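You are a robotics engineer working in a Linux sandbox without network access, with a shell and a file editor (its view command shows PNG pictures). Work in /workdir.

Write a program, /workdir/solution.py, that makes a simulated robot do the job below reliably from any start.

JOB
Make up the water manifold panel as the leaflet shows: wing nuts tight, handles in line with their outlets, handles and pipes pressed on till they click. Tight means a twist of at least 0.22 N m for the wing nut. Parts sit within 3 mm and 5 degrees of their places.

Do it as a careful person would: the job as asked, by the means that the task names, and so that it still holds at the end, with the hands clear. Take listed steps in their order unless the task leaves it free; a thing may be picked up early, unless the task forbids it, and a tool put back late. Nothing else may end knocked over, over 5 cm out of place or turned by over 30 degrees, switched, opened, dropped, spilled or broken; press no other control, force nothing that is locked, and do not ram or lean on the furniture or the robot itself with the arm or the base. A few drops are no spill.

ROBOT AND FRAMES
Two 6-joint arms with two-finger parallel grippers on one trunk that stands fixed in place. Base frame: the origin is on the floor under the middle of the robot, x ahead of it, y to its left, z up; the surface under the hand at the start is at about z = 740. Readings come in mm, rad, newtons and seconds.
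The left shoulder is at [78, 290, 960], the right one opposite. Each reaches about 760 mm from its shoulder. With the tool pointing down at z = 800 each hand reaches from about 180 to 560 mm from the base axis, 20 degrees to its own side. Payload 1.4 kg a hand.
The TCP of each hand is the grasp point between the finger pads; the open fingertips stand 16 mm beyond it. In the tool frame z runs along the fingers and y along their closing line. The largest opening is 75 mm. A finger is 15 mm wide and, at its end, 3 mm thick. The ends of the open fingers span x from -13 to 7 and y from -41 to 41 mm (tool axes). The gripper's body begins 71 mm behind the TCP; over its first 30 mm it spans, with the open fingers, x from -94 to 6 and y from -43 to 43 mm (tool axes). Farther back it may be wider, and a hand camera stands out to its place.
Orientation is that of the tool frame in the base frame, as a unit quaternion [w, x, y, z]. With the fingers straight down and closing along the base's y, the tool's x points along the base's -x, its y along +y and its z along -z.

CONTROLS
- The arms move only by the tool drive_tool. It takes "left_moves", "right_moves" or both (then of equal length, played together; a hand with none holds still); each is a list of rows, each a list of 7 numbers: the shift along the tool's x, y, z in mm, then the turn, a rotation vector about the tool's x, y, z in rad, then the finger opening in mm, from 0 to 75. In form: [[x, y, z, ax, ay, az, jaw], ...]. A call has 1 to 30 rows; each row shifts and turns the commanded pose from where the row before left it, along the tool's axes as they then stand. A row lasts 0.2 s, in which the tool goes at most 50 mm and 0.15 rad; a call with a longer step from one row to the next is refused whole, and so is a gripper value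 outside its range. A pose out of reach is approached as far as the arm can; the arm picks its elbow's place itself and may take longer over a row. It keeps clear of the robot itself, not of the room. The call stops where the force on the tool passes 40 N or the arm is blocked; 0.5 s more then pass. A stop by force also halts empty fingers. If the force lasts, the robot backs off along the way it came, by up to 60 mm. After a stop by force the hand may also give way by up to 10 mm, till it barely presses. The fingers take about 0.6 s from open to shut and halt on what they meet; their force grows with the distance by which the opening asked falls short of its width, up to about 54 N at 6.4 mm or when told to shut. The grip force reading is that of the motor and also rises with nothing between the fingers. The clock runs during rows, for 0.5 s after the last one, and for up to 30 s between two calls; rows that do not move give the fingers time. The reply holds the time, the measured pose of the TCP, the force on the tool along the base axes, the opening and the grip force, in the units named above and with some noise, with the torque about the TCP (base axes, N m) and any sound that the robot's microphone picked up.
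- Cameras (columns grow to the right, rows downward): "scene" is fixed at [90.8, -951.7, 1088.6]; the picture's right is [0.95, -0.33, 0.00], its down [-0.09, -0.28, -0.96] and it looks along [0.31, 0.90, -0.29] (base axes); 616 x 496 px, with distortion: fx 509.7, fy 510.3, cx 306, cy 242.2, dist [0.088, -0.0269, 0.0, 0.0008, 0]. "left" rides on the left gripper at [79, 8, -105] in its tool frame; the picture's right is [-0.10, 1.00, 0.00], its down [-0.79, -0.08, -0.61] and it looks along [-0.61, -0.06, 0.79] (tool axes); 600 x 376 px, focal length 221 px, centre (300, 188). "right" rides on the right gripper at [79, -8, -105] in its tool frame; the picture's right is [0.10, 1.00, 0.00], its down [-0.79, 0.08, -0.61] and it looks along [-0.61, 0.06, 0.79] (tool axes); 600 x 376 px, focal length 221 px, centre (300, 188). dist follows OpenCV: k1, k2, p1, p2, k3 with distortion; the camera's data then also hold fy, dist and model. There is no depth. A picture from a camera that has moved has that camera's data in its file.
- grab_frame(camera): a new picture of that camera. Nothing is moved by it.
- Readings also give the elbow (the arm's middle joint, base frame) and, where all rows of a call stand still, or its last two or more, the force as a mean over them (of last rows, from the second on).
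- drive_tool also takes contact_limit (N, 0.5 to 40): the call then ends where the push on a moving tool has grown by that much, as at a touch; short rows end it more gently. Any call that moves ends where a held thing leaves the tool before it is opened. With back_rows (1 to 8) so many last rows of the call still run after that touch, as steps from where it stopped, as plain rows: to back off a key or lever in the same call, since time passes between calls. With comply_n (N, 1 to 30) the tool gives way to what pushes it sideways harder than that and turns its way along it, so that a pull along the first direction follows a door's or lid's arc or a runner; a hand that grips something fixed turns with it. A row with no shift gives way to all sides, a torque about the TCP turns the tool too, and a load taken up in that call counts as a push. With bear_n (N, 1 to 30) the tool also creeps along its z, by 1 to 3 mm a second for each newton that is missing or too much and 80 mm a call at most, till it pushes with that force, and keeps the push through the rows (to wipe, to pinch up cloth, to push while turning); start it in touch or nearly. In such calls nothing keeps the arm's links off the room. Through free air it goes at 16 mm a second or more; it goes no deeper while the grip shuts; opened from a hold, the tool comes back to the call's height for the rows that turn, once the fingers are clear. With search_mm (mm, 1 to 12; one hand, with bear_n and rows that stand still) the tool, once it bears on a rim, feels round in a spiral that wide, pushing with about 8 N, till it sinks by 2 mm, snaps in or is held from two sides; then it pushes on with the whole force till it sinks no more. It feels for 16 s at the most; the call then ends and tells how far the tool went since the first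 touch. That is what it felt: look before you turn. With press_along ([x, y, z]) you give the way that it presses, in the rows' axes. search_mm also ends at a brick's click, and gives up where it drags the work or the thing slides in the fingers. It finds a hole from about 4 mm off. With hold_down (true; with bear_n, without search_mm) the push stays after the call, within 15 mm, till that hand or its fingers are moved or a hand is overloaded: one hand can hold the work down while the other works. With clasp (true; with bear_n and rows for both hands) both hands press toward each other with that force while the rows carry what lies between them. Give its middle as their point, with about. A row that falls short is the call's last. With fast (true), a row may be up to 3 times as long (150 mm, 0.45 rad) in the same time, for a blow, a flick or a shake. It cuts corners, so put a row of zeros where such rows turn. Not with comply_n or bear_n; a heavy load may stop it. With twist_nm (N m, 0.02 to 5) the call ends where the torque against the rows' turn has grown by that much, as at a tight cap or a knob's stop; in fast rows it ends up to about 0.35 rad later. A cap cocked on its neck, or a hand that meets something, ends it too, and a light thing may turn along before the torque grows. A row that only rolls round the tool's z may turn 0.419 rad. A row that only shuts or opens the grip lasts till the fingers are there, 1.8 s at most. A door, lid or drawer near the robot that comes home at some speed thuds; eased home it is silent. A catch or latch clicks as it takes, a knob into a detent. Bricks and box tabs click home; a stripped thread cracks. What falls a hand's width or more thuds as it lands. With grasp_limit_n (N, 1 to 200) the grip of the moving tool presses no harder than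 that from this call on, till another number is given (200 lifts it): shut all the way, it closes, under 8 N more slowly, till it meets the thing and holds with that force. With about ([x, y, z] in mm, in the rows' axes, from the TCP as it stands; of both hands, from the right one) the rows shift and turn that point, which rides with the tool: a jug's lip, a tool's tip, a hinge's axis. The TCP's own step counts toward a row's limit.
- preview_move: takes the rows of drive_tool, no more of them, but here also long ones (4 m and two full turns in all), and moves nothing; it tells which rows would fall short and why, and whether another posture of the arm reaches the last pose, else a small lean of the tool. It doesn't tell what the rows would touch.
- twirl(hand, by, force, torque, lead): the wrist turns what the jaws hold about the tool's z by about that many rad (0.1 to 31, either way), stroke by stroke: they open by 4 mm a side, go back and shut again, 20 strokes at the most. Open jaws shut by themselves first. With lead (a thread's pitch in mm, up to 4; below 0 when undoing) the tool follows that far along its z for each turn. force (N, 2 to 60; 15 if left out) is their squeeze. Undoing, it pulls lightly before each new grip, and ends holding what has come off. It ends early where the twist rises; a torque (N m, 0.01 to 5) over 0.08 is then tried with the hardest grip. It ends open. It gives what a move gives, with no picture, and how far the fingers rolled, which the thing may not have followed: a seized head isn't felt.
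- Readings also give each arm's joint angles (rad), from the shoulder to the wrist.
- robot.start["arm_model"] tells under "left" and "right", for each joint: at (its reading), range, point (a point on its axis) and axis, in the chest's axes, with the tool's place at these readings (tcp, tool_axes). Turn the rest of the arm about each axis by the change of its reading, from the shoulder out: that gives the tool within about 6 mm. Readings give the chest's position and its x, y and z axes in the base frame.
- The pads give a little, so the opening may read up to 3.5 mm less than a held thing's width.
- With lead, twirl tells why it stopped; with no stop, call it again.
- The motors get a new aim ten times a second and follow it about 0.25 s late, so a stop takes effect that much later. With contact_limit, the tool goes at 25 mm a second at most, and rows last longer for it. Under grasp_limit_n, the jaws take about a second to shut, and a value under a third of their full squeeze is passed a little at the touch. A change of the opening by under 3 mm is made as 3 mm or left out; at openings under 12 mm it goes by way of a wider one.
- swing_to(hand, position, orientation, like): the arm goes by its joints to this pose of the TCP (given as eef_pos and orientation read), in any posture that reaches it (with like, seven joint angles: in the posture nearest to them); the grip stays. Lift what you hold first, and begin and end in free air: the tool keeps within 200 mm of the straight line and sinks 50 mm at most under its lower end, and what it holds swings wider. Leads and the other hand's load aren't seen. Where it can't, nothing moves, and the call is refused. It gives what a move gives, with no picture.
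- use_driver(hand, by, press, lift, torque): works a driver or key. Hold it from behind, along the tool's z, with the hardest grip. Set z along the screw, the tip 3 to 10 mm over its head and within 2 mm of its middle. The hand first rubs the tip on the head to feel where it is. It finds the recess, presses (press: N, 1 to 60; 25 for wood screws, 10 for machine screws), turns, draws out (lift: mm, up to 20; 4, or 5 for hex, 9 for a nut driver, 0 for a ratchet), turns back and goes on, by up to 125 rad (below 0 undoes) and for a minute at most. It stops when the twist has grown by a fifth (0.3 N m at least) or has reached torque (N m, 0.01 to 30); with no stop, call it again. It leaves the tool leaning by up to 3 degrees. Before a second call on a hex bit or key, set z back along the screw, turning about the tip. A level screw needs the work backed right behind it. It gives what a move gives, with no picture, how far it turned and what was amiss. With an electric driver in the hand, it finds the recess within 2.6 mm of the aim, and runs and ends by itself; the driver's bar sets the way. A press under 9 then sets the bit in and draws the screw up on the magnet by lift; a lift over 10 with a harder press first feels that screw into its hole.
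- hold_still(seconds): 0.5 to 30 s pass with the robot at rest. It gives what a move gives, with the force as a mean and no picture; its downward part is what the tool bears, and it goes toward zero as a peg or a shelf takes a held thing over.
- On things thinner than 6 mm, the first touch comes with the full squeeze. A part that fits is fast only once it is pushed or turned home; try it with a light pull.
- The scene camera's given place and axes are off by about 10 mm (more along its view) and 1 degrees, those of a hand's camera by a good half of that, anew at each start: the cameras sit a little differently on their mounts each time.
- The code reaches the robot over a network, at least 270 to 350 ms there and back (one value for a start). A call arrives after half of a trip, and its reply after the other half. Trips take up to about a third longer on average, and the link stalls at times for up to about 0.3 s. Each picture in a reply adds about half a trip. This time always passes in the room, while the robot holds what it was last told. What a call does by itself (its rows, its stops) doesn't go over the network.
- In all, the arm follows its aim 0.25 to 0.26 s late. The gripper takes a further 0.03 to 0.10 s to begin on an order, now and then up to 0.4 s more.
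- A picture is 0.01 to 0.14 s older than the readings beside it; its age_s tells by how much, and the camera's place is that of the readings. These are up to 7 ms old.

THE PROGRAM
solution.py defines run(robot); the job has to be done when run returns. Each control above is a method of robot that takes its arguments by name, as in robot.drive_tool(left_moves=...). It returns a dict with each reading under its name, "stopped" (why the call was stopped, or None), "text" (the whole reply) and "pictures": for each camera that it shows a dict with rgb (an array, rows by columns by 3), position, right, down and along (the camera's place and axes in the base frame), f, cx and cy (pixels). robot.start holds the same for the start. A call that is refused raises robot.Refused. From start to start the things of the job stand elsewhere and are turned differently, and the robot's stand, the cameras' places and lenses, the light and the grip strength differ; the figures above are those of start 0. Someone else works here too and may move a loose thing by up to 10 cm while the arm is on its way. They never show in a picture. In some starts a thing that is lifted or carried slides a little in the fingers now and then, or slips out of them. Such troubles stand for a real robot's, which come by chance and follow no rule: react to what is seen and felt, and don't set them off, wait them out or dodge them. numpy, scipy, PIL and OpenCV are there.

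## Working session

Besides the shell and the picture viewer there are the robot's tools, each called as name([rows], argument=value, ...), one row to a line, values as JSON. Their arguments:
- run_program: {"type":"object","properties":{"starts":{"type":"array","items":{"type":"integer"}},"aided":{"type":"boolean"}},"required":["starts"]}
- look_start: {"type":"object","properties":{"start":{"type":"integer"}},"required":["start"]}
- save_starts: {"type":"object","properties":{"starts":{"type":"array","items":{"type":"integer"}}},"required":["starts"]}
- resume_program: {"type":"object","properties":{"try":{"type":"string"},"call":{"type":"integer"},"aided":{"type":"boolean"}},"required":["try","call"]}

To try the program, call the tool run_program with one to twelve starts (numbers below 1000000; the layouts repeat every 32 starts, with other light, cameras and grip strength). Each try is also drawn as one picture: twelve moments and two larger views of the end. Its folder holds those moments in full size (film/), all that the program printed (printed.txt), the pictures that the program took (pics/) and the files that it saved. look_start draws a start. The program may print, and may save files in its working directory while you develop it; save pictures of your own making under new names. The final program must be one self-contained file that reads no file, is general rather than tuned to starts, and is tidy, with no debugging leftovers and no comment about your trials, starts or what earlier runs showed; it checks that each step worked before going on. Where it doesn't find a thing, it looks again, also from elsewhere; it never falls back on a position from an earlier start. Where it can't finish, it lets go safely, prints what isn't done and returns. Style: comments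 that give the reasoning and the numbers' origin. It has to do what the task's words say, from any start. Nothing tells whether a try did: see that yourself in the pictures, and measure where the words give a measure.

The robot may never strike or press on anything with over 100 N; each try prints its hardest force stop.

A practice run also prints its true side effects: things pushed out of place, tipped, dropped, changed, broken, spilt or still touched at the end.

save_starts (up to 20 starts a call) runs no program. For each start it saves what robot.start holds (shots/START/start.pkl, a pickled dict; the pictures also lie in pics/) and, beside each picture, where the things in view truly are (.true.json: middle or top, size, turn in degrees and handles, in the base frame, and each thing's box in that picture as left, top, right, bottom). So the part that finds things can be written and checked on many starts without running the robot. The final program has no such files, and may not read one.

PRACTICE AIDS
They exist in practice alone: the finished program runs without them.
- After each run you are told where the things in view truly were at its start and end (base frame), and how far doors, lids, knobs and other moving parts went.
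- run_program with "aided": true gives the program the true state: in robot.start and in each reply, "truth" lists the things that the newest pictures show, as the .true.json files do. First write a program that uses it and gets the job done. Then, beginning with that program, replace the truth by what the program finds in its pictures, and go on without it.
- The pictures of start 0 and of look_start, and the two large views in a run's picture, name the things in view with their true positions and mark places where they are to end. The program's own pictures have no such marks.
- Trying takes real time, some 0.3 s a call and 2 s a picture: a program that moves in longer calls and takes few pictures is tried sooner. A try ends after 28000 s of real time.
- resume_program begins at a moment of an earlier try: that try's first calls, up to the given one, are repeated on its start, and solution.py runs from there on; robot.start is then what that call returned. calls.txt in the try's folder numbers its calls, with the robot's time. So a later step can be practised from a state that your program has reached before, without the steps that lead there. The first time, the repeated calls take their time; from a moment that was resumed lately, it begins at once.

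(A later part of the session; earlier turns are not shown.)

```bash
cd /workdir; cat src/hands.py; cat src/job.py
```

```text
# ---------------------------------------------------------------- handling

class Hands(Lookout):
    """Takes parts up, turns them by setting them down, and offers them to their seats."""

    def stops(self, part):
        """The poses in which a part can be set down: in each way that it can lie, turned in steps of 30 degrees,
        on a free spot handy for each arm and one that both reach. For want of room, where it lay at first."""
        relief = self.relief(but=[part])
        level = (abs(relief.height - self.tray.T[2, 3]) < 3).astype('u1')
        p = carry(self.tray.T, np.mgrid[-150:151:10, -380:381:10, 0:1].reshape(3, -1).T)
        free = cv2.distanceTransform(level, cv2.DIST_L2, 3).ravel()[relief.cells(p)] - part.shape.radius
        if free.max() < 3:
            return (self.tray.T @ (inv(self.tray.T) @ part.T if part.home is None else part.home))[None]
        far = np.array([np.linalg.norm((p - arm.chain.point[0])[:, :2], axis=1) for arm in self.arms])
        spots = []
        for awkward in (*abs(far - 360), far.max(0) - 400):   # 360 mm out, the hand can lean every way
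            spot = p[(awkward / 100 + 20 / free.clip(0.01)).argmin()]
            if all(np.linalg.norm(spot - other) > 40 for other in spots):
                spots.append(spot)
        turns = spin(UP, np.radians(range(0, 360, 30)))
        return np.array([pose(turn, spot) @ rest for spot in spots for rest in part.kind.rests for turn in turns])

    def route(self, part, goals, rise, extra=0):
        """Plans the part's way to one of these poses, from which the hand must be able to rise so far."""
        def goal_costs(arm, relief, T, opening):
            costs = pose_costs(arm, relief, T, opening, rise) + np.reshape(extra, (-1, 1, 1))
            # The part may sit a few degrees off in the fingers, and the camera aims it best from above.
            ok = costs < NEVER
            sight = unit(T[ok, :3, :3] @ arm.lens[:3, 3])
            costs[ok] += 35 * (0.18 - arm.room(T[ok])).clip(0) + 4 * (0.6 - sight[:, 2]).clip(0)
            return costs

        reliefs = {arm: self.relief(arm.other.parked, [part]) for arm in self.arms}
        options = {arm: picks(arm, self.relief(arm.other.parked), reliefs[arm], part) for arm in self.arms}
        route = Route(part, options, reliefs, goals, goal_costs, self.stops(part))
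        if route.cost >= NEVER:   # the first time it gets a closer look, and the others go first
            part.misses, part.baulks = 2, part.baulks + 1
            if part.baulks > 1:
                self.shove(part)
            raise Trouble('I find no way to grip the %s and put it in place' % part.name)
        return route

    def shove(self, part):
        """Pushes a part that can't be gripped where it lies toward more room, if there is a way to."""
        brink = [Ghost(brink_shape(), np.eye(4), self.tray)]
        plans = [(*shoves(arm, *(self.relief(arm.other.parked, but, brink) for but in ([], [part]))), arm) for arm in self.arms]
        cost, T, shift, arm = min(plans, key=lambda plan: plan[0])
        if cost < NEVER / 2:
            start, arm.jaw = inv(self.tray.T) @ T, 0.0
            self.park(arm.other)
            arm.go(backed(T, 35), self.relief(arm.other.column))
            for back, shake in (17, 3), (0, 2):
                self.look(arm)
                arm.settle(backed(self.tray.T @ start, back), shake)
            arm.follow([moved(self.tray.T @ start, shift * share) for share in np.linspace(0, 1, 13)[1:]], contact_limit=18)
            arm.relax()
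            arm.line(backed(moved(arm.T, -3 * unit(shift)), 35), 9, 3)
            part.lay(moved(part.T, 0.7 * shift), self.tray, 0.2, 0.02, 5, 0.5)
            part.misses = 2

    def roomy(self, T, part, width):
        """The opening that keeps the fingers best clear of a part and of its neighbours, with nothing else between them."""
        relief, openings = self.relief(), np.minimum(width + np.arange(6, 25, 2), 75)
        slack = np.min([relief.slack(np.array([backed(T, way)] * len(openings)), openings) for way in (0, 7, 14, 25)], 0)
        swept = np.minimum.accumulate(self.relief(but=[part]).slack(np.array([T] * len(openings)), openings))
        return openings[(np.minimum(slack, swept).clip(None, 2) - abs(openings - width - 16) / 100).argmax()]

    def expect(self, thing, view):
        share = view.share(thing)
        if share is not None and share < self.LOST:
            thing.misses = 2
            raise Trouble('the %s is not where I thought' % thing.name)
        return view

    def take(self, route):
        part, arm, planned = route.part, route.arm, route.part.T
        width = part.kind.width[route.way]
        self.park(arm.other)
        arm.jaw = self.roomy(part.T @ route.pick, part, width)
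        arm.go(backed(part.T @ route.pick, 35), self.relief(arm.other.column))
        part.loosen(part.doubt(0.02, 0.01, 0.7, 0.3))
        for back, approach, shake in (17, arm.settle, 3), (0, arm.line_up, 2):
            view = self.expect(part, self.look(arm, part))
            if part.kind.small:
                self.reconsider(part, view)
            if np.dot(apart(part.T, planned), (1, part.shape.radius)) > 8:
                raise Trouble('the %s lies otherwise than I planned for' % part.name)
            approach(backed(part.T @ route.pick, back), shake)
        # The jaws centre the part and square a long one to their pads; a small one they square in part only.
        off, askew = inv(arm.T) @ part.T @ route.grip, 0.5 * part.kind.small
        step = np.r_[rotvec(off[:3, :3]), off[:3, 3]] * [askew, 1, askew, 1, 0, 1]
        arm.grip(0)
        part.way, part.width = route.way, width
        part.home = inv(self.tray.T) @ part.T if part.home is None else part.home
        if not part.kind.suits(route.way, arm.opening):
            self.misgripped(arm, part)
            raise Trouble('the grip on the %s reads %.1f mm' % (part.name, arm.opening))
        A, part.baulks = adjoint(route.hold), 0
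        doubt = np.r_[[0.015 if part.kind.small else 0.025] * 3, 0.7, 0.4, 0.7] + abs(step) * [1, 0, 1, 0, 0, 0]
        part.put(arm.T @ nudge(step) @ inv(route.hold), A @ np.diag(doubt ** 2) @ A.T, arm)
        part.loosen(part.doubt(0.06, 0, 0, 0))   # the finger that comes first may turn it where it lies
        arm.hold(part)
        arm.line(moved(arm.T, 34 * UP), 8, 2)   # the pipes stand 20 mm deep in their blocks
        self.expect(part, self.look(arm))

    def misgripped(self, arm, part):
        """A part that has turned in the fingers near the bench's edge is kept, to be let go over the mat."""
        part.misses, part.baulks = 2, part.baulks + 1
        part.kind.distrust(part.way)
        alone = self.relief(but=[part]).slack(moved(arm.T, 3 * UP)[None], arm.opening)[0] > 1   # nothing else is between them
        if part.exposed and alone and arm.opening > 1:
            part.put(part.T, part.doubt(0.3, 0.3, 3, 3), arm)
            part.width = arm.opening + 2
            arm.hold(part)

    def over(self, arm, place, height):
        """The tool's pose that has the held part so high over a place."""
        T = moved(place @ inv(arm.held.local), height * UP)
        if arm.room(T) < -0.03:
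            raise Trouble('the %s has turned in the fingers too far to be put in place' % arm.held.name)
        return T

    def let_go(self, arm, place, carrier, *doubt):
        """Opens, backs off and looks how the part has come to lie; it should be about at that place."""
        part = arm.held
        arm.relax()
        part.lay(place, carrier, *doubt)
        arm.hold(None)
        arm.grip(self.roomy(arm.T, part, part.width))
        arm.loosen(1)
        arm.line(backed(arm.T, 35), 9, 3)
        self.expect(part, self.look(arm, part))

    def set_down(self, arm, target, settled):
        """Puts the held part down; both poses are in the tray's axes."""
        arm.go(self.over(arm, self.tray.T @ target, 22), self.relief(arm.other.column))
        self.expect(arm.held, self.look(arm))
        arm.settle(self.over(arm, self.tray.T @ target, 0), 1.7)
        self.let_go(arm, self.tray.T @ settled, self.tray, 0.1, 0.02, 2.5, 0.5)

    def bring(self, part, seats, rise):
        """Gets the part into a hand that can put it on one of these seats; returns that arm and seat."""
        for part.stops in range(7):
            self.review(part)
            route = self.route(part, self.panel.T @ np.array(seats), rise)
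            stop = inv(self.tray.T) @ [route.target, route.settled]
            self.take(route)
            if route.goal is not None:
                return route.arm, seats[route.goal]
            self.set_down(route.arm, *stop)
        raise Trouble('the %s does not stay as I set it down' % part.name)

    def miss(self, part, seat):
        """How far a part is from its seat: its shift in the panel's axes, its tilt and its turn in degrees."""
        off = inv(self.panel.T @ seat) @ part.T
        turn = np.degrees([np.arccos(min(off[2, 2], 1)), np.arctan2(off[1, 0], off[0, 0])])
        return seat[:3, :3] @ off[:3, 3], *turn

    def offer(self, arm, seat, mouth):
        """Holds the part in line with its seat, 5 mm over the height at which they would first touch."""
        arm.go(self.over(arm, self.panel.T @ seat, mouth + 24), self.relief(arm.other.column))
        self.expect(self.panel, self.expect(arm.held, self.look(arm)))
        arm.settle(self.over(arm, self.panel.T @ seat, mouth + 11))
        self.expect(arm.held, self.look(arm))
        for _ in range(3):
            arm.line_up(self.over(arm, self.panel.T @ seat, mouth + 5))
            self.expect(arm.held, self.look(arm))
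            shift, tilt, turn = self.miss(arm.held, seat)
            if np.linalg.norm(shift[:2]) < 1.5 and max(tilt, abs(turn)) < 2:
                break
        if self.relief().slack(self.over(arm, self.panel.T @ seat, 3)[None], arm.opening)[0] < -0.2:
            raise Trouble('the %s has turned in the fingers, which leaves them no room' % arm.held.name)

    def lower(self, arm, local, place, goal, step, most, shake):
        """Lowers a frame that rides with the tool till it is so high over a place, or a click comes; tells whether it got there.

        Each time that it stalls, it is pushed by a step harder, up to the most, in N."""
        def height():
            return (arm.T @ local - place)[2, 3]

        push, advance = 0, 7
        limit = 39 if arm.held is None else 35   # at 40 N the robot backs off, and would take a held part along
        while height() > goal and 'snap' not in arm.sounds:
            wanted = max(height() - advance, goal - 2)
            arm.bear(push)
            arm.settle(moved(place @ inv(local), wanted * UP), shake)
            if height() - wanted > 0.4 * advance:
                spare = min(most - push, limit - arm.force)
                if spare < 2:
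                    break
                push += min(step, spare)
            advance = 1.5 if push else 4
        return height() <= goal

    def enter(self, arm, seat, mouth, depth):
        """Lowers the part with a light tremor till a picture shows it sunk so deep past the mouth.

        Where it stays on the rim it is lifted, looked at, and tried a little to another side."""
        part, arm.sounds = arm.held, ''
        for peck in range(12):
            place = moved(self.panel.T @ seat, spin(UP, 2.4 * peck) @ X * 0.65 * np.sqrt(max(peck - 1, 0)))
            if peck:
                arm.line_up(self.over(arm, place, mouth + 4))
            sunk = self.lower(arm, part.local, place, mouth - depth, 3, 6, 1.6)
            lowest = arm.T
            arm.relax()
            if 'snap' in arm.sounds:
                return
            if sunk:   # or the hand has sunk alone, as the part gave way in the fingers
                arm.loosen(1)
                self.expect(part, self.look(arm))
                shift, tilt, _ = self.miss(part, seat)
                if np.linalg.norm(shift[:2]) < 5 and mouth - shift[2] > depth - 1.5 and tilt < 12:   # beside it would be 8 mm
                    return
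            arm.settle(self.over(arm, self.panel.T @ seat, mouth + 6), 1.6)
            arm.loosen(1)
            self.expect(part, self.look(arm))
            # A picture tells least well how far off a small thing is; the height of the rim on which it stood tells that.
            sight, excess = unit(part.middle - arm.camera[:3, 3]), (lowest @ part.local - place)[2, 3] - mouth
            if not sunk and part.shape.radius < 60 and sight[2] < -0.4:
                part.local = inv(arm.T) @ moved(part.T, 0.75 * (excess.clip(-1.2, 1.2) - excess) * sight / sight[2])
        raise Trouble('the %s does not go onto its seat' % part.name)

    def recover(self):
        """Gets the hands clear and empty after a step has gone wrong."""
        for arm in self.arms:
            part = arm.held
            if part is not None and arm.opening < 0.6 * part.width - 2:
                arm.hold(None)
                part.kind.distrust(part.way)
                part.lay(moved(part.T, (self.relief().top(part.middle) + 8 - part.middle[2]) * UP), self.tray, 0.1, 0.1, 2, 2)
                part.misses = 2
            arm.relax()
            arm.loosen(2)
            if arm.clearance(arm.T[None], self.relief())[0] < arm.CLEAR:
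                if arm.held is None and arm.jaw == 0:
                    arm.grip(arm.opening + 12)
                arm.line(backed(arm.T, 35) if arm.held is None else moved(arm.T, 35 * UP), 8, 3)
        if self.surveyed and self.panel.misses >= 2:
            self.find_panel_again()
        for arm in self.arms:
            if arm.held is not None:
                self.put_away(arm)

    def put_away(self, arm):
        """Sets the held part down on a free spot or where it lay, feeling for the touch, as I may be wrong about how it is held."""
        part, relief = arm.held, self.relief(arm.other.column)
        places = (np.array([*self.stops(part), self.tray.T @ part.home])[:, None] @ part.kind.same).reshape(-1, 4, 4)
        T = eased(places, inv(part.local), part.kind) @ inv(part.local)
        last_resort = np.arange(len(T)) >= len(T) - len(part.kind.same)
        best = (pose_costs(arm, relief, T, part.width + 10, 32) + 9 * last_resort).argmin()
        arm.go(moved(T[best], 32 * UP), relief)
        arm.settle(moved(T[best], 20 * UP))
        arm.line(moved(T[best], -2 * UP), 3, contact_limit=7)
        with suppress(Trouble):
            self.let_go(arm, places[best], self.tray, 0.1, 0.05, 2.5, 1)
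        part.misses = 2


# ---------------------------------------------------------------- the job

def seat_at(x, y, z):
    return pose(None, [x, y, z])


class Job(Hands):
    """The leaflet's steps. A part counts as fitted, and gets its seat, only once a picture shows it there."""
    SIDE = {RED: 1, BLUE: -1}   # each manifold's outlets rest on the strip of its colour
    THREAD_Z = 58               # a nut slips this low over the stud's plain tip, by the pictures
< truncated lines 273-333 >
...              continue
                if outside < 0 or pick_cost(part, manifolds, built) > min(now + 3, 6):
                    self.set_aside(part)

    def fit_manifold(self, part):
        self.clear_way()
        # 8 mm over its seat the round body is still 2 mm clear of the saddles' posts.
        arm, seat = self.bring(part, [seat_at(self.SIDE[part.colour] * SEAT_X, 0, SEAT_Z)], 40)
        self.offer(arm, seat, 8)
        self.enter(arm, seat, 8, 6.8)
        self.let_go(arm, self.panel.T @ seat, self.panel, 0.01, 0.015, 1, 1)
        self.check(part, seat)

    def fit_bar(self, part):
        mouth = STUD_TOP - BAR_Z
        arm, seat = self.bring(part, self.free([seat_at(0, y, BAR_Z) for y in (STUD_Y, -STUD_Y)], part), mouth + 24)
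        self.offer(arm, seat, mouth)
        for depth in 7.5, 17:   # a first, short try tips it little in the fingers if it misses the stud
            self.enter(arm, seat, mouth, depth)
        # Its hole has 1 mm of play. It keeps inward till it is below the fence's top, 7.5 mm
        # up, then outward to pass the manifolds' collars, which stand 3.9 mm above the seat.
        for height, outward in (4.5, -1.5), (-1.5, 2.5):
            place = self.panel.T @ moved(seat, outward * np.sign(seat[1, 3]) * Y)
            arm.settle(self.over(arm, place, height), 1.3)
        self.let_go(arm, self.panel.T @ seat, self.panel, 0.02, 0.04, 0.7, 1.2)
        self.check(part, seat, False)   # from its end, a bar that has tipped up looks much like a level one

    def start_nut(self, part):
        mouth = STUD_TOP - self.THREAD_Z
        self.review(part)
        studs = self.free([seat_at(0, y, self.THREAD_Z) for y in (STUD_Y, -STUD_Y)], part)
        for stud in studs:   # if it has caught the thread after all, a pull would lift the panel
            off = self.miss(part, stud)[0]
            if np.linalg.norm(off[:2]) < 4 and off[2] < 4:
                return self.check(part, moved(stud, min(off[2], 0) * UP), False)
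        arm, seat = self.bring(part, [stud @ pose(spin(Z, a)) for stud in studs for a in np.radians(range(0, 180, 15))], mouth + 24)
        self.offer(arm, seat, mouth)
        if any(bar.misses >= 2 and bar.seat[1, 3] * seat[1, 3] > 0 for bar in self.bars):
            raise Trouble('I do not see the clamp bar under the wing nut')
        self.enter(arm, seat, mouth, 4.3)
        self.let_go(arm, self.panel.T @ seat, self.panel, 0.15, 0.03, 0.5, 1.2)
        self.check(part, seat)

    def on_stud(self, nut, turn=0):
        """The nut's pose, set true on its stud and turned clockwise so far along the thread of 1 mm pitch."""
        L = inv(self.panel.T) @ nut.T
        return self.panel.T @ pose(spin(Z, np.arctan2(L[1, 0], L[0, 0]) - turn), [*nut.seat[:2, 3], L[2, 3] - turn / 2 / np.pi])

    def to_go(self, nut):
        return (inv(self.panel.T) @ nut.T)[2, 3] - self.SNUG_Z

    def watch_nut(self, arm, nut):
        self.expect(nut, self.look(arm, nut, (0.3, 0.02, 0.5, 1), (0, 0.6, -0.6, 1.2, -1.2, 1.6)))

    def plan_stroke(self, nut, snug):
        """The arm, the grip and the turns of the longest stroke about the stud, leaning if it is far."""
        turns, kind, plans = np.arange(25) * 0.135, nut.kind, []
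        # The fingers' ends keep 1.5 mm over the bar, or they would shut on it too: near it they take the hub higher up.
        ends = carry(kind.grips, skin(kind.width)[:, None, SKIN[:, 2] > 9])[..., 2].min(-1)
        grips = moved(kind.grips, (1.2 - self.to_go(nut) - ends).clip(0, 5)[..., None] * Z)
        T = np.array([self.on_stud(nut, turn) for turn in turns])[:, None, None] @ grips
        for arm in self.arms:
            costs = pose_costs(arm, self.relief(arm.other.parked, [nut]), T, self.NUT_CLEAR, 20).reshape(len(turns), -1)
            able = np.cumprod(costs < NEVER, 0)
            count = able.sum(0)
            worth = turns[1] * count - 0.3 * (costs * able).sum(0) / count.clip(1) - 0.1 * np.repeat(kind.depth - 8, len(kind.same))
            # Under a strong twist the pads slip off the wings' tips, while on the hub the wings catch them.
            worth -= 0.6 * snug * np.repeat(kind.by_tips, len(kind.same)) + 0.3 * (arm is not self.nearest(nut.middle))
            if nut.stalls:   # another kind of grip tells best whether it was the nut that stopped the last one
                worth -= 2 * np.repeat(kind.width == kind.width[nut.way], len(kind.same))
            worth -= NEVER * (count < 4)
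            k = worth.argmax()
            plans.append((worth[k], arm, k // len(kind.same), grips.reshape(-1, 4, 4)[k], turns[1:count[k]]))
        worth, *plan = max(plans, key=lambda plan: plan[0])
        if worth < -NEVER / 2:
            raise Trouble('no hand can turn the wing nut')
        return plan

    def stroke(self, nut, snug):
        """Turns the nut by one stroke; tells whether the twist ended it.

        The robot's stop only notices a twist that grows, so near the end I turn by 0.3 rad
        or so at a time, which adds about 0.15 N m, and read the twist myself."""
        for _ in range(3):   # the nut may have lagged behind the last stroke
            arm, way, grip, turns = self.plan_stroke(nut, snug)
            planned = self.on_stud(nut)
            self.park(arm.other)
            arm.jaw = self.NUT_CLEAR
            arm.go(backed(planned @ grip, 20), self.relief(arm.other.column))
            self.watch_nut(arm, nut)
            if apart(self.on_stud(nut), planned)[1] < 0.2:
                break
        else:
            raise Trouble('I am not sure how the wing nut stands')
        arm.settle(self.on_stud(nut) @ grip, 2.5)
        arm.grip(0)
        if not nut.kind.suits(way, arm.opening):
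            raise Trouble('the grip on the wing nut reads %.1f mm' % arm.opening)
        nut.way, start, hold = way, arm.T, inv(self.on_stud(nut)) @ arm.T
        curve, twist, stopped = [self.on_stud(nut, turn) @ hold for turn in turns], 0, None
        while curve and twist < self.TWIST and not stopped:
            count = len(curve) if not snug else 3 if twist < 0.3 else 2
            stopped, curve = arm.follow(curve[:count], twist_nm=self.TWIST if snug else 0.45), curve[count:]
            twist = arm.reply[arm.hand + '_ft_torque'][2]
            nut.twists.append(twist)
        stalled = twist >= self.TWIST or 'torque' in str(stopped)
        turned = (0.5 - rotvec(arm.T[:3, :3] @ start[:3, :3].T)[2]) % (2 * np.pi) - 0.5
        nut.lay(self.on_stud(nut, turned), self.panel, 0.1, 0.01, 0.3, 0.4)
        self.panel.loosen(spread(Z, 0.004, 0, 0.7, 0))
        for part in self.bars + self.manifolds[RED] + self.manifolds[BLUE]:   # they shift within their play till they are clamped
            part.loosen(part.doubt(0.004, 0, 0.6, 0))
        arm.relax()
        arm.grip(self.NUT_CLEAR)
        arm.loosen(1)
        arm.line(backed(arm.T, 28), 9, 3 if stalled else 1)
        if stalled:
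            self.watch_nut(arm, nut)
        return stalled

    def tighten(self, nut):
        """It is tight when it bears the full twist and lies on the bar.

        Its twist builds up over a radian or more; one that comes all at once may be the hand meeting something."""
        for _ in range(45):
            if nut.stalls == 3:   # each further one would add to the strain on the thread
                raise Trouble('the wing nut jams above the bar')
            snug = nut.stalls > 0 or self.to_go(nut) < 1.8   # a stroke goes 0.5 mm, and I see its height to about 1
            nut.stalls = nut.stalls + 1 if self.stroke(nut, snug) else 0
            sure = nut.stalls > 1 or nut.stalls and max(nut.twists[-4:-1], default=0) > 0.27
            if snug and sure and self.to_go(nut) < 0.5 + nut.stalls:
                nut.tight = True
                return
        raise Trouble('the wing nut does not get tight')

    def fit_nut(self, nut):
        if nut.seat is None or nut.misses >= 2:
            nut.seat = None
            self.start_nut(nut)
        self.tighten(nut)

    def start_on(self, part, x, z, mouth, depth):
        """Sets a part loosely on a branch of the manifold of its colour."""
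        manifold, = self.manifolds[part.colour]
        x0, y0 = (inv(self.panel.T) @ manifold.T)[:2, 3]   # it has a millimetre or two of play in its saddles
        seats = [seat_at(x0 + self.SIDE[part.colour] * x, y0 + y, SEAT_Z + z) for y in BRANCHES]
        arm, seat = self.bring(part, self.free(seats, part), mouth + 24)
        self.offer(arm, seat, mouth)
        self.enter(arm, seat, mouth, depth)
        return arm, seat

    def press(self, arm, local, place, depth):
        """Pushes straight down, by so many mm at most; tells whether it clicked."""
        with suppress(Trouble):   # a stop by force only ends the push
            self.lower(arm, local, place, -depth, 7, 45, 0)
        self.panel.loosen(spread(Z, 0.004, 0, 0.7, 0))
        return 'snap' in arm.sounds

    def press_home(self, arm, seat):
        """Presses the held part on till it clicks. Then it is fast: a pull would take the panel along."""
        part = arm.held
        part.presses += 1
        if self.press(arm, part.local, self.panel.T @ seat, 8):
            part.seat = seat
        self.let_go(arm, self.panel.T @ seat, self.panel, 0.08, 0.015, 0.5, 1.2)
        # The pads slide at about 25 N, and a click may take more. A handle is gripped anew first, as a bare push may turn it.
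        if part.seat is None and (part.presses > 1 or not part.kind.small):
            self.press_on_top(part, seat)
        if part.seat is None:
            raise Trouble('the %s has not clicked' % part.name)

    def press_on_top(self, part, seat):
        """Pushes a part that stands loose on its seat with the lowest point of the shut fingers, on the middle of its top."""
        R = tool(*DICE.uniform([-np.pi, 0, -np.pi], [np.pi, 1.3, np.pi], (5000, 3)).T)
        tips = np.outer(1 - 4.5 * (6 * R[:, 2, 0]).clip(-1, 1), X) + FINGER[0, 0] * Z   # their end is 9 mm wide
        T = poses(R, carry(part.T, part.shape.corners.max(0)[None] * Z) - np.einsum('nij,nj->ni', R, tips))
        costs = np.array([pose_costs(arm, self.relief(arm.other.parked), moved(T, 6 * UP), 0, 25) +
                          pose_costs(arm, self.relief(arm.other.parked, [part]), moved(T, -4 * UP), 0, 25) for arm in self.arms])
        costs += 6 * R[:, 2, 0].clip(0) * part.kind.small   # on the fingers' sloping edge a handle rolls away
        if costs.min() >= NEVER:
            return
        arm, T = self.arms[costs.min(1).argmin()], T[costs.min(0).argmin()]
        local, arm.sounds = inv(T) @ part.T, ''
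        self.park(arm.other)
        arm.go(moved(T, 25 * UP), self.relief(arm.other.column))
        arm.grip(0)
        part.lay(self.panel.T @ moved(seat, self.miss(part, seat)[0]), self.panel, 0.05, 0.01, 0.5, 0.8)
        view = self.expect(part, self.look(arm, part))
        if part.kind.small and (abs(self.miss(part, seat)[2]) > 2.5 or (view.share(part) or 0) < self.SURE):
            raise Trouble('the %s has turned out of line' % part.name)
        arm.line_up(moved(part.T @ inv(local), 5 * UP))
        if self.press(arm, local, part.T, 13):   # the tips sink some way into a pipe's mouth
            part.seat = seat
        arm.relax()
        arm.loosen(1)
        arm.line(moved(arm.T, 30 * UP), 9, 3)
        self.expect(part, self.look(arm, part))

    def fit_handle(self, part):
        """Once clicked it can't be turned, so it is pressed only when it is seen in line."""
        stem = STEM_X, STEM_FOOT, STEM_TOP - STEM_FOOT, 3.5
        arm, seat = self.start_on(part, *stem)
        if lean_of(arm.T) > 0.8 and 'snap' not in arm.sounds:   # the stem keeps it upright for a steeper grip
            self.let_go(arm, self.panel.T @ moved(seat, 2 * UP), self.panel, 0.15, 0.03, 0.7, 1.5)
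            arm, seat = self.start_on(part, *stem)
        for _ in range(5):
            shift, _, turn = self.miss(part, seat)
            if abs(turn) < 1.4 or 'snap' in arm.sounds:
                return self.press_home(arm, seat)
            arm.settle(self.over(arm, self.panel.T @ seat, shift[2]), 1.6)
            arm.loosen(1)
            self.expect(part, self.look(arm))
        raise Trouble('the %s does not come into line' % part.name)

    def fit_pipe(self, part):
        """It is pressed only once it is 7 mm deep: for the first 4 it may still hang on the socket's chamfer."""
        self.press_home(*self.start_on(part, SOCKET_X, SOCKET_TOP - SOCKET_DEPTH, SOCKET_DEPTH, 7))

    def to_do(self):
        """The first of the leaflet's steps that is not done, and the parts that it still lacks."""
        if not self.surveyed:
            return lambda _: self.survey(), [self.tray]
        missed = [part for part in self.unclamped() if part.misses >= 2]
        if missed:
            return self.check_again, missed
        far, near = (RED, BLUE) if self.panel.T[0, 0] > 0 else (BLUE, RED)   # in this order, so as not to reach over
        steps = ((self.fit_manifold, self.manifolds[far] + self.manifolds[near]), (self.fit_bar, self.bars), (self.fit_nut, self.nuts),
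                 (self.fit_handle, self.handles[far] + self.handles[near]), (self.fit_pipe, self.pipes[far] + self.pipes[near]))
        for step, parts in steps:
            parts = [part for part in parts if part.seat is None or part in self.nuts and not part.tight]
            if parts:
                return step, parts
        return None, []

    def attempt(self, step, *args):
        """Tells whether the step worked; it begins by clearing up if the one before did not."""
        try:
            if self.troubled:
                self.recover()
            step(*args)
            self.troubled = False
        except (Trouble, self.robot.Refused) as trouble:
            print('Trouble:', trouble)
            self.troubled = True
        return not self.troubled

    def build(self):
        """Works till all is done, or till the parts of a step have given trouble 15 times each."""
        troubles = Counter()
        while True:
            step, parts = self.to_do()
            part = min(parts, key=lambda part: troubles[part], default=None)   # taking another first may free it
            if part is None or troubles[part] >= 15:
                break
            if not self.attempt(step, part):
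                troubles[part] += 3 if part.local is None else 1   # to search the whole bench in vain counts more
        for _ in range(4):
            if all(self.attempt(self.park, arm) for arm in self.arms):
                break


def run(robot):
    job = Job(robot)
    job.build()
    undone = Counter(part.name + ' not fitted' for part in job.parts if part.seat is None)
    undone += Counter('wing nut not tight' for nut in job.nuts if not nut.tight)
    print('Not done: ' + ', '.join('%d x %s' % (n, what) for what, n in undone.items()) if undone else 'The panel is made up.')
```

```bash
cd /workdir; cat src/find.py; cat tools/lg.py; cat tools/surv.py; cat tools/tr.sh; cat exp/full.py
```

```text
# ---------------------------------------------------------------- finding things

def colour_mask(view, colour):
    a, b = np.moveaxis(tint(cv2.GaussianBlur(view.rgb, (0, 0), 0.7) * view.limb.balance), -1, 0)
    return {RED: (a > 0.17) & (a > 0.9 * b), BLUE: (b < -0.13) & (a < -0.02), WOOD: b > 0.1}[colour]


def blobs(mask, least):
    count, labels, stats, _ = cv2.connectedComponentsWithStats(mask.astype('u1'))
    return [np.argwhere(labels == k)[:, ::-1].astype(float) for k in range(1, count) if stats[k, 4] >= least]


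def ground(view, uv, z):
    """Where the pixels' rays meet a level plane."""
    C = view.limb.camera
    rays = view.rays(uv) @ C[:3, :3].T
    return C[:3, 3] + rays * (z - C[2, 3]) / np.minimum(rays[..., 2:], -0.05)


def find_strips(view):
    """The middles of the panel's hot and cold strips: two parallel 150 x 26 mm patches, 216 mm apart."""
    strips = {}
    for colour in (RED, BLUE):
        strips[colour] = []
        for uv in blobs(colour_mask(view, colour), 80):
            corners = cv2.boxPoints(cv2.minAreaRect(ground(view, uv, BOARD_Z + 4)[:, :2].astype('f4')))
            short, long = sorted([corners[1] - corners[0], corners[2] - corners[1]], key=np.linalg.norm)
            sizes = np.linalg.norm([long, short], axis=1)
            if 115 < sizes[0] < 200 and 15 < sizes[1] < 50 and view.inside(uv, 1).all():
                strips[colour].append((np.append(corners.mean(0), BOARD_Z + 4), np.append(unit(long), 0)))
    pairs = [(abs(np.linalg.norm(a - b) - 216) / 55 + abs(u @ unit(a - b)) / 0.3 + abs(v @ unit(a - b)) / 0.3, a, b)
             for a, u in strips[RED] for b, v in strips[BLUE]]
    misfit, hot, cold = min(pairs, key=lambda pair: pair[0], default=(9, None, None))
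    return (hot, cold) if misfit < 1.8 else None


def pin(world, view, thing, local, seen, sigma):
    """Draws points of a thing toward the lines of sight through where they seem to be."""
    limb = view.limb
    sights = unit(carry(inv(limb.camera), np.array(seen)))
    A, J, miss = thing.jacobian() - limb.jacobian(camera=True), [], []
    for p, sight in zip(carry(thing.T, np.array(local, float)), sights @ limb.camera[:3, :3].T):
        across = np.eye(3) - np.outer(sight, sight)
        J.append(np.c_[np.cross(p, across), across] @ A)
        miss.append(across @ (limb.camera[:3, 3] - p))
    world.measure(np.vstack(J), np.concatenate(miss), sigma)


def slopes(rgb):
    """The picture's gradients as a tensor (uu, uv, vv) of trace 1, and how much of an edge each pixel is."""
    smooth = cv2.GaussianBlur(rgb, (0, 0), 0.7)
    u, v = (cv2.Sobel(smooth, cv2.CV_32F, *order, scale=1 / 8) for order in ((1, 0), (0, 1)))
    tensor = np.array([u * u, u * v, v * v]).sum(3)
    size = tensor[0] + tensor[2] + 1e-6
    return tensor / size, size / (size + (2 + 0.025 * smooth.sum(2)) ** 2), size / cv2.dilate(size, None)


def clues(views, things, stuff, points):
    """How much the pictures show at each point that the known things don't explain: that colour, or for grey stuff any edges."""
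    total, count = np.zeros((2,) + points.shape[:-1])
    for view in views:
        C, size = view.camera, view.size // 4
        uv = np.mgrid[:size[1], :size[0]][::-1].reshape(2, -1).T * 4 + 1.5
        _, seen, normal, _ = cast(things + view.fingers, C[:3, 3], view.rays(uv) @ C[:3, :3].T)
        seen, upward = seen.reshape(size[::-1]).astype('u1'), normal[:, 2].reshape(size[::-1]) > 0.9
        if stuff in (RED, BLUE):
            sign, known = colour_mask(view, stuff), np.isin(seen, (stuff, HAND))
        elif stuff == WOOD:
            sign, known = colour_mask(view, stuff), seen != NONE
        else:
            sign = slopes(view.floats)[1] ** 2
            known = (seen != NONE) & ~(np.isin(seen, (MAT, WOOD)) & upward) | (cv2.dilate(seen, None) != seen)
            if stuff == BLACK:   # at least its sides are darker than the mat
                sign *= 0.3 + (cv2.erode(view.floats.sum(2), np.ones((5, 5))) < 0.6 * view.light)
        known = cv2.dilate(known.astype('u1'), None)
        p = carry(inv(C), points)
        uv = view.project(p)
        inside = view.inside(uv, 4) & (p[..., 2] > 40)
        u, v = np.moveaxis(np.rint(uv).astype(int) * inside[..., None], -1, 0)
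        weight = inside * (known[v // 4, u // 4] == 0) * (250 / np.linalg.norm(p, axis=-1)) ** 4
        total, count = total + weight * sign[v, u], count + weight
    return total / (count + 0.1)


class Pattern:
    """A shape's visible edges as seen from all sides, so that many poses can be tried at once."""
    SIDES, SAMPLES = 260, 56

    def __init__(self, shape):
        self.shape, self.own = shape, shape.stuff[0]
        k = np.arange(self.SIDES) + 0.5
        z, a = 1 - 2 * k / self.SIDES, k * np.pi * (3 - 5 ** 0.5)
        self.sides = np.c_[np.sqrt(1 - z * z) * np.cos(a), np.sqrt(1 - z * z) * np.sin(a), z]
        self.rows, self.length = np.zeros((self.SIDES, self.SAMPLES, 7), 'f4'), np.zeros(self.SIDES)

    def _learn(self, side):
        shape = self.shape
        eye = shape.middle + self.sides[side] * (170 + shape.radius)
        p, run = np.moveaxis(shape.edges[shape.outline(eye), :2], 1, 0)
        across = np.cross(run, unit(p - eye))
        length = np.linalg.norm(across, axis=1) + 1e-9
        step = 0.5 * across / length[:, None]
        depth, stuff, normal = (a.reshape(3, len(p), -1) for a in shape.cast(eye, unit(np.vstack([p, p - step, p + step]) - eye)))
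        border, crease = (stuff[1] != stuff[2])[:, 0], (normal[1] * normal[2]).sum(1) < 0.5
        weight = length * np.where(border, 1, 0.3 * crease) * (depth[0, :, 0] > np.linalg.norm(p - eye, axis=1) - 0.5)
        flat, shown = np.cross(p, self.sides[side])[weight > 0], weight[weight > 0]   # edges that lie behind one another count once
        weight[weight > 0] /= (np.exp(-cdist(flat, flat, 'sqeuclidean').clip(0, 60) / 3) @ shown / np.sqrt(3 * np.pi)).clip(1)
        weight = np.cumsum(weight)
        inner = (stuff[1:] == self.own)[..., 0]
        rows = np.c_[p, run * np.where(inner[1], -1, 1)[:, None], border & inner.any(0)]
        self.rows[side] = rows[np.searchsorted(weight, (np.arange(self.SAMPLES) + 0.5) / self.SAMPLES * weight[-1])]
        self.length[side] = weight[-1]

    def seen_from(self, eyes):
        """For each eye: samples (point, way along the edge, whether the own stuff ends there) and their length."""
        side = ((eyes - self.shape.middle) @ self.sides.T).argmax(1)
        for k in np.unique(side[self.length[side] == 0]):
            self._learn(k)
        return self.rows[side], self.length[side]


class Patch:
    """The piece of a picture round a point, as tables of how well an edge of each direction fits at each pixel."""
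    WAYS, WIDTHS = 16, (3.5, 2.2, 1.3, 0.7)

    def __init__(self, view, pattern, point, reach, things):
        self.pattern, self.from_base = pattern, inv(view.camera)
        p = carry(self.from_base, point[None])[0]
        self.distance = np.linalg.norm(p)
        pixels = view.f * self.distance / p[2] ** 2   # to the mm, at the most
        scale = min(1, 70 / (pixels * pattern.shape.radius))
        half = int((pattern.shape.radius + reach) * pixels * scale) + 6
        self.f, self.centre = view.f * scale, (view.centre - view.project(p)) * scale + half
        grid = np.mgrid[:2 * half + 1, :2 * half + 1][::-1].transpose(1, 2, 0)
        uv = ((grid - self.centre) / scale + view.centre).astype('f4')
        rgb = cv2.GaussianBlur(view.floats, (0, 0), 0.5 / scale) if scale < 0.8 else view.floats
        rgb = cv2.remap(rgb, uv, None, cv2.INTER_CUBIC, borderMode=cv2.BORDER_REPLICATE).clip(0)
        tensor, edge, ridge = slopes(rgb)
        # A pose is neither right nor wrong where something hides the point's level, or known things show edges or the own stuff.
        C, coarse = view.camera, uv[::3, ::3]
        rays = view.rays(coarse.reshape(-1, 2)) @ C[:3, :3].T
        depth, stuff, normal, _ = cast(things + view.fingers, C[:3, 3], rays)
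        hidden = (np.minimum(depth, 1e4) * rays[:, 2] + C[2, 3] > point[2] + 4) & (depth < self.distance + 10)
        cell = ((grid + 1) // 3).clip(0, len(coarse) - 1) @ [1, len(coarse)]
        hidden, faces = (a.astype('u1')[cell] for a in (hidden | np.isin(stuff, (HAND, pattern.own)), 2 * stuff + (normal[:, 2] > 0.7)))
        known = cv2.dilate(hidden, None) | cv2.morphologyEx(faces, cv2.MORPH_GRADIENT, np.ones((4, 4)))
        self.open = (known == 0) & view.inside(uv)
        self.open[[0, -1]] = self.open[:, [0, -1]] = False
        usual = np.array(TINTS[pattern.own], 'f4')
        rgb = cv2.GaussianBlur(rgb, (0, 0), 0.7)
        off = (tint(rgb * view.limb.balance) - usual[:2]) / usual[2:] * (1 - gloom(rgb) * (pattern.own == BLACK))
        suits = (0.08 + np.exp(-0.5 * (off ** 2).sum(2))).clip(0, 0.5) / 0.5
        if pattern.own == BLACK:   # even its shiny top is seldom much lighter than the mat
            suits *= np.interp(rgb.sum(2) / view.light, [1.2, 1.7], [1, 0.2])
        tables = []
        for a in np.arange(self.WAYS) * 2 * np.pi / self.WAYS:
            c, s = np.cos(a), np.sin(a)
            plain = edge * ridge ** 0.5 * (tensor[0] * c * c + 2 * tensor[1] * c * s + tensor[2] * s * s) ** 4
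            inner, outer = (np.roll(suits, (k * round(2.2 * s), k * round(2.2 * c)), (0, 1)) for k in (1, -1))
            tables += [plain, plain * inner * (1 - 0.6 * outer ** 2 * (pattern.own in (RED, BLUE)))]
        tables = np.stack(tables, -1).astype('f4')
        self.tables = [cv2.GaussianBlur(cv2.dilate(tables, np.ones((2 * int(w) + 1,) * 2)), (0, 0), 0.5 + w / 2.5) for w in self.WIDTHS]

    def match(self, T, level):
        """For each pose: the mean fit of its edges where they are in sight, and their length in mm."""
        A = (self.from_base @ T).astype('f4')
        rows, length = self.pattern.seen_from(-np.einsum('nji,nj->ni', A[:, :3, :3], A[:, :3, 3]))
        p, run = carry(A, rows[..., :3]), rows[..., 3:6] @ A[:, :3, :3].transpose(0, 2, 1)
        flat = p[..., :2] / np.maximum(p[..., 2:], 1)
        run = run[..., :2] - flat * run[..., 2:]
        way = np.rint(np.arctan2(-run[..., 0], run[..., 1]) * (self.WAYS / 2 / np.pi)).astype('i4') % self.WAYS
        u, v = np.moveaxis(np.rint(flat * self.f + self.centre).astype('i4').clip(0, len(self.open) - 1), -1, 0)
        seen = self.open[v, u]
        fit = self.tables[level][v, u, 2 * way + rows[..., 6].astype('i4')]
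        return (fit * seen).sum(1) / seen.sum(1).clip(1), length * seen.mean(1)


class Search:
    """Finds a part's pose near a point: random poses, the best of them varied in ever smaller steps."""
    CHANCE = 0.2   # the fit that edges reach by luck

    def __init__(self, views, kind, point, reach, things):
        self.kind, self.point, self.reach, self.relief = kind, point, reach, Relief(things)
        patches = []
        for view in views:
            p = carry(inv(view.camera), point[None])[0]
            if p[2] > 50 and view.inside(view.project(p), 4):
                patches.append((np.linalg.norm(p) ** 2 / p[2], view))
        patches = [Patch(view, kind.pattern, point, reach, things) for _, view in sorted(patches, key=lambda pair: pair[0])[:4]]
        self.patches = sorted(patches, key=lambda patch: -patch.open.mean() * patch.f / patch.distance)[:3]

    def rests(self, T):
        """From 0 to 1: how well each pose lies on what is there, neither hovering nor sunk in it."""
        shape = self.kind.shape
        outer, inner = (carry(T.astype('f4'), shape.middle + size * (shape.hull - shape.middle)) for size in (1, 0.6))
        hovers, sunk = (outer[..., 2] - self.relief.top(outer, 2)).min(1), (self.relief.top(inner) - inner[..., 2]).max(1)
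        return 1 / (1 + (np.maximum(hovers - 2, sunk - 2).clip(0) / 4) ** 2)

    def merit(self, T, level):
        return self.rests(T) * sum((fit - self.CHANCE) * length for fit, length in (patch.match(T, level) for patch in self.patches))

    def share(self, T):
        fit, length = np.array([patch.match(T[None], 2) for patch in self.patches]).reshape(-1, 2).T
        enough = 4 * self.kind.shape.radius + (45 if self.kind.pattern.own in (RED, BLUE) else 110)   # a glimpse proves little
        return self.rests(T[None])[0] * fit @ length / max(length.sum(), enough)

    def _vary(self, T, free, size):
        """Copies of poses, turned about the vertical and shifted; the free ones in all six ways."""
        shape = self.kind.shape
        step = DICE.normal(size=(len(T), 6)) * size * DICE.uniform(0.3, 1.3, (len(T), 1))
        step[:, [0, 1, 5]] *= np.where(free[:, None], 1, [0, 0, 0.15])
        R, middle = rot(step[:, :3] * 1.3 / shape.radius) @ T[:, :3, :3], carry(T, shape.middle[None])[:, 0]
        return poses(R, middle + step[:, 3:] - R @ shape.middle)

    def refine(self, T, free):
        """The best pose that these lead to, and whether it is a free one."""
        pixel = min(patch.distance / patch.f for patch in self.patches)
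        for level, keep, brood in ((0, 90, 20), (1, 50, 30), (1, 30, 40), (2, 20, 50), (2, 14, 60), (3, 10, 80), (3, 6, 80)):
            order = np.argsort(-self.merit(T, level) * np.where(free, 0.9, 1))   # a free pose has more ways to fit by luck
            # Blurred, a small part fits about as well whichever way its hole faces, so the best of each way stay in the race.
            facing = (T[order, :3, 2] @ np.r_[np.eye(3), -np.eye(3)].T).argmax(1)
            best = np.unique(np.concatenate([order[:keep]] + [order[facing == k][:keep // 4] for k in range(6 * self.kind.small)]))
            T, free = T[best], free[best]
            young = self._vary(np.repeat(T, brood, 0), np.repeat(free, brood), 0.9 * Patch.WIDTHS[level] * pixel)
            young[::brood] = T
            T = young[self.merit(young, level).reshape(-1, brood).argmax(1) + brood * np.arange(len(T))]
        best = (self.merit(T, 3) * np.where(free, 0.9, 1)).argmax()
        return T[best], free[best]

    def lying(self, rests, count=5000):
        """The best pose that lies on what is there: in one of its rests, or at any tilt where the ground has a step."""
        shape, relief = self.kind.shape, self.relief
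        xy = self.point[:2] + DICE.normal(size=(count, 2)) * self.reach / 2.2
        R = spin(UP, DICE.uniform(0, 2 * np.pi, count)) @ np.array(rests)[DICE.integers(len(rests), size=count), :3, :3]
        heights = relief.top(xy[:200] + DICE.normal(size=(200, 2)) * min(shape.radius / 3, 8))
        free = (np.ptp(heights) > 5) & (np.arange(count) % 2 == 0)
        R = rot(DICE.normal(size=(count, 3)) * [1, 1, 0] * min(12 / shape.radius, 0.5) * free[:, None]) @ R
        p = (shape.hull - shape.middle).astype('f4') @ R.transpose(0, 2, 1).astype('f4')
        z = (relief.top(xy[:, None] + 0.88 * p[..., :2]) - p[..., 2]).max(1)
        return self.refine(poses(R, np.c_[xy, z] - R @ shape.middle), free)
import sys,os,glob,json; os.chdir('/workdir'); sys.path.insert(0,'tools')
for f in 'head kin solid shapes world find space arm plan work hands job'.split():
    if os.path.exists(f'src/{f}.py'): exec(compile(open(f'src/{f}.py').read(),f'src/{f}.py','exec'))
exec(open('exp/debug.py').read())
from crops import grid
def say(*a): print(*a)
class Run:
    def __init__(s,name):
        s.dir=(glob.glob(f'runs/{name}')+glob.glob(f'runs/{name}*'))[0]; s.L=pickle.load(open(s.dir+'/log.pkl','rb')); s.start=s.L['start']; s._b=None
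        s.pics=[c[0] for c in s.L['calls'] if c[1]=='grab_frame']; s.files=sorted((f for f in glob.glob(s.dir+'/pics/*.png') if not os.path.basename(f).startswith('000')),key=lambda f:int(os.path.basename(f).split('_')[0]))[-len(s.pics):]
    @property
    def b(s):
        if s._b is None: s._b=globals().get('Job',Lookout)(s)
        return s._b
    def picture(s,call):
        f=s.files[s.pics.index(call)]; p=json.load(open(f[:-4]+'.json')); p['rgb']=cv2.imread(f)[...,::-1]; return p
    def view(s,i):
        e=s.L['views'][i]; import copy; restore(s.b,copy.deepcopy(e)); a=s.b.arms[e['hand']=='right']; v=View(a,s.picture(e["call"])); v.anchor(s.b.panel if s.b.tray.local is None else s.b.tray); return v
    def show(s,i,z=3,crop=(170,40,430,230),dots=True):
        v=s.view(i); im=overlay(s.b.world,v,z,crop=crop,dots=dots); cv2.putText(im,str(i),(3,18),0,.6,(255,255,0),2); return im
def overlay(w,v,s=3,things=None,crop=None,dots=True):
    things=things or [t for t in w.things() if t.name!='palm']
    e=Edges(v,things,3); im=cv2.resize(v.rgb[...,::-1],None,fx=s,fy=s,interpolation=cv2.INTER_CUBIC)
    im=(255*(im/255)**.75).astype('u1')
    if len(e.uv) and dots:
        o,sc=e.pick(np.zeros(len(e.uv)),np.ones(len(e.uv)))
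        for u,a,b in zip(e.uv,o,sc): cv2.circle(im,tuple(((u+.5)*s).astype(int)),0 if s<3 else 1,(255,0,255) if abs(a)>1 else (0,255,0) if b>.3 else (0,255,255),-1)
    if crop: im=im[int(crop[1]*s):int(crop[3]*s),int(crop[0]*s):int(crop[2]*s)]
    return im[::-1,::-1].copy()
if __name__=='__main__':
    r=Run(sys.argv[1]); I=eval(sys.argv[2]); k=eval('dict(%s)'%(sys.argv[3] if len(sys.argv)>3 else '')); n=k.pop('n',2)
    cv2.imwrite('view/a.png',grid([r.show(i,**k) for i in I],n))
exec(open("/workdir/tools/lg.py").read().split("if __na"+"me")[0])
import copy
def truth_of(n):
    out={}
    for f in sorted(glob.glob(f'shots/{n%32}/pics/*.true.json')):
        for t in json.load(open(f))['things']: out[(t['name'],tuple(t['centre']))]=t
    return list(out.values())
def survey_of(name):
    """run, views; the world is left as at the end of the survey"""
    r=Run(name); b=r.b; Vs=r.L['views']; ti=b.world.members.index(b.tray); pk=[b.world.members.index(p) for p in b.parts]
    last=max(i for i,e in enumerate(Vs) if all(all(v['m'][k].get('local') is None for k in pk) for v in Vs[:i+1]))
    first=min(i for i,e in enumerate(Vs) if e['m'][ti].get('local') is not None)
    idx=[i for i in range(first,last+1) if Vs[i]['hand']==Vs[first]['hand']][-6:]+list(range(last-5,last+1))
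    V=[(lambda v:(b.world.even_out(v),v)[1])(r.view(i)) for i in idx]; b.world.P[:]=0; b.find_leaflet(V); r.idx=idx
    return r,V
def truths(r,i):
    """true things at view i in my frame"""
    b=r.b; call=r.L['views'][i]['call']; seen={}
    for c in r.L['calls']:
        if c[0]<=call:
            for t in c[3].get('truth') or []: seen[(t['name'],tuple(np.round(np.array(t['centre'])/12)))]=t
    T=list(seen.values()); P=[t for t in T if 'panel' in t['name']][-1]
    n=int(r.dir.split('start')[1]); T+=[t for t in truth_of(n) if 'blue' in t['name'] and not any(u['name']==t['name'] and np.linalg.norm(np.subtract(u['centre'],t['centre']))<15 for u in T)]
    R=spin(UP,np.radians(P['yaw']+90))
    return [(t['name'].replace('valve ','').replace(' stub',''),carry(b.panel.T,((np.array(t['centre'])-[*P['centre'][:2],772])@R)[None])[0],t['tilt']) for t in T if t is not P and 'panel' not in t['name']]
def judge(r,T):
    out=[]
    for p in r.b.parts:
        if 'pipe' in p.name or 'manifold' in p.name:
            if p.local is None: out.append('MISS '+short(p))
            continue
        if p.local is None: out.append('MISS '+short(p)); continue
        d=min([np.linalg.norm(c-p.middle) for n,c,_ in T if n==p.name],default=99)
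        if d<=9 and 'bar' not in p.name:
            tt=min([(np.linalg.norm(c-p.middle),t) for n,c,t in T if n==p.name])[1]; mine=np.degrees(np.arccos(p.T[2,2].clip(-1,1)))
            if abs(tt-mine)>25: out.append('TILT %s %s true %d mine %d'%(short(p),p.middle.round(),tt,mine))
        if d>9 and not (p.name=='blue handle' and sum(n==p.name for n,_,_ in T)<3): out.append('%s %s %s'%('FALSE' if d>20 else 'off%.0f'%d,short(p),p.middle.round()))
    return out
RUNS=[os.path.basename(d) for d in sorted(glob.glob('runs/02[3-9]_*')+glob.glob('runs/03*_*')) if os.path.exists(d+'/log.pkl') and len(glob.glob(d+'/pics/*.png'))>20 and 'STEP <lambda>' in open(d+'/trace.txt').read(200)]
if __name__=='__main__':
    for name in RUNS[int(sys.argv[1])::int(sys.argv[2])]:
        r,V=survey_of(name); T=truths(r,r.idx[-1]); t=time.time(); got=[]; acc=r.b.accept
        r.b.accept=lambda p,s,*a:(got.append((p,s)) if s>p.kind.least else 0,acc(p,s,*a))[1]
        r.b.pick_out(r.b.parts,V); r.b.pick_out(r.b.parts,V)
        print(name,'%.0fs'%(time.time()-t),' '.join('%s%.0f%s'%(p.name.split()[-1][0],s*100,'?'*int(p.misses>1)) for p,s in got),'|',*judge(r,T),flush=True)
#!/bin/sh
# tr.sh run from to [width] [grep -v pattern]
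awk -v a=$2 -v b=$3 '{n=substr($1,2)+0} n>=a&&n<=b' /workdir/runs/$1/trace.txt | grep -v "${5:-zzzz}" | sed 's/^\[\([0-9]*\) [0-9]*s\] */\1 /; s/  */ /g; s/true-est/te/' | cut -c1-${4:-150}
_print = print; SEAT = [None]; NSTEP = [0]; TROUBLES = []
def rel(b, part):
    """truth of the part in the true panel's frame (middle), yaw and tilt"""
    T = b.robot.truth or []; P = [t for t in T if 'panel' in t['name']]
    if P: b.true_panel = P[0]
    if not hasattr(b, 'true_panel'): return ''
    P = b.true_panel; words = part.name.split(); c = [t for t in T if all(w in t['name'] for w in words)]
    if not c: return ''
    R = spin(UP, np.radians(P['yaw'] + 90)); mine = carry(inv(b.panel.T), part.middle[None])[0]
    f = lambda t: (np.array(t['centre']) - [*P['centre'][:2], 772]) @ R
    t = min(c, key=lambda t: np.linalg.norm(f(t) - mine))
    return 'true-est %s yaw %d tilt %d' % ((f(t) - mine).round(1), (t['yaw'] - P['yaw'] + 90) % 180 - 90, t['tilt']) if np.linalg.norm(f(t) - mine) < 30 else 'true?'
def ms(b, part, seat): s, t, y = b.miss(part, seat); return '%s t%.1f y%.1f' % (s.round(1), t, y)
def job_hooks():
    global print
    def print(*a):
        say('PRINT', *a); TROUBLES.append(' '.join(map(str, a)).replace('Trouble: ', '')[:70])
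    NOTE.append(lambda b, arm: (ms(b, arm.held, SEAT[0]) + ' ' + rel(b, arm.held)) if arm.held is not None and SEAT[0] is not None else rel(b, WATCH[0] or arm.held) if WATCH[0] or arm.held else '')
    @hook(Job, 'attempt')
    def _(f, b, step, *a):
        say('STEP', step.__name__, *[getattr(x, 'name', '') for x in a[:1]]); ok = f(b, step, *a)
        if ok and step.__name__ != 'park': NSTEP[0] += 1; mark(b, '%02d' % NSTEP[0])
        dump()
        if len(TROUBLES) >= MOST[0] or os.path.exists('/workdir/STOP') or os.path.exists('STOP'): raise KeyboardInterrupt
        return ok
    @hook(Hands, 'route')
    def _(f, b, part, *a):
        t = time.time(); r = f(b, part, *a)
        say('ROUTE', part.name, part.middle.round(), 'tilt %.0f cost %.1f' % (np.degrees(np.arccos(part.T[2, 2].clip(-1, 1))), r.cost), r.arm.hand, 'w', part.kind.width[r.way], 'd', part.kind.depth[r.way], 'lean', np.degrees([lean_of(part.T @ r.pick), lean_of(r.target @ r.hold)]).round(), 'goal', r.goal, r.target[:3, 3].round(), '%.0fs' % (time.time() - t)); return r
    @hook(Hands, 'shove')
    def _(f, b, part): say('SHOVE', part.name, part.middle.round()); f(b, part); say('SHOVED', part.middle.round())
    @hook(Hands, 'take')
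    def _(f, b, r): SEAT[0] = None; ROUTE[0] = r; f(b, r); ROUTE[0] = None
    @hook(Arm, 'grip')
    def _(f, a, o):
        r = ROUTE[0]; e = err(a.T, r.part.T @ r.pick) if r and o == 0 else None; f(a, o)
        if e is not None: say(' grip', e, a.opening)
    @hook(Hands, 'offer')
    def _(f, b, arm, seat, mouth): SEAT[0] = seat; f(b, arm, seat, mouth)
    @hook(Arm, 'settle')
    def _(f, a, T, shake=3):
        f(a, T, shake)
        if shake < 2: say(' down' if shake else ' press', ms(BENCH[0], a.held, SEAT[0]) if SEAT[0] is not None and a.held else err(a.T, T), 'push %.0f' % (((a.held.kind.mass if a.held else 0) - a.load) * 9.81), 'F', a.reply.get(a.hand + '_mean force', a.reply[a.hand + '_force']), a.sounds)
        else: say(' settle', a.hand[0], err(a.T, T), 'lead', ((a.lead - a.sag(a.q)) * 1000).round(), *(['trim', (a.trim * np.ones(6) * 1000).round()] if a.load > 0 else []))
    @hook(Arm, 'take_aim')
    def _(f, a):
        T, t = a.T, a.reply['time']; f(a)
        if apart(T, a.T)[0] > 3 or a.reply['time'] == t: say(' AIM moved', err(a.T, T), a.reply['time'] - t)
    @hook(Job, 'check')
    def _(f, b, part, seat, *a): say('CHECK', part.name, ms(b, part, seat), rel(b, part)); f(b, part, seat, *a)
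    @hook(Job, 'plan_stroke')
    def _(f, b, nut, snug):
        p = f(b, nut, snug); PLAN[0] = '%s w%.0f d%.0f lean %.0f plan %.2f' % (p[0].hand[0], nut.kind.width[p[1]], nut.kind.depth[p[1]], np.degrees(lean_of(nut.T @ p[2])), p[3][-1]); return p
    @hook(Job, 'stroke')
    def _(f, b, nut, snug):
        FOLLOW[0] = ''; out = f(b, nut, snug); say('STROKE', PLAN[0], out, 'z %.1f' % (inv(b.panel.T) @ nut.T)[2, 3], FOLLOW[0]); return out
    @hook(Arm, 'follow')
    def _(f, a, way, **how):
        out = f(a, way, **how); FOLLOW[0] += ' %.0fN/%.2f' % (np.linalg.norm(a.reply[a.hand + '_force']), a.reply[a.hand + '_ft_torque'][2]); return out
MOST = [14]; RESUME = [None]; ROUTE = [None]; PLAN = [None]; FOLLOW = ['']
MORE.append(job_hooks)
def experiment(robot):
    try:
        if RESUME[0]: NSTEP[0] = int(RESUME[0][-6:-4]); resumed(robot, RESUME[0], Job).build()
        else: RUN(robot)
    except KeyboardInterrupt: _print('ABORTED')
    finally: _print(len(TROUBLES) - 1, 'troubles:', '; '.join(TROUBLES[:6] + TROUBLES[6:][-2:]))
```

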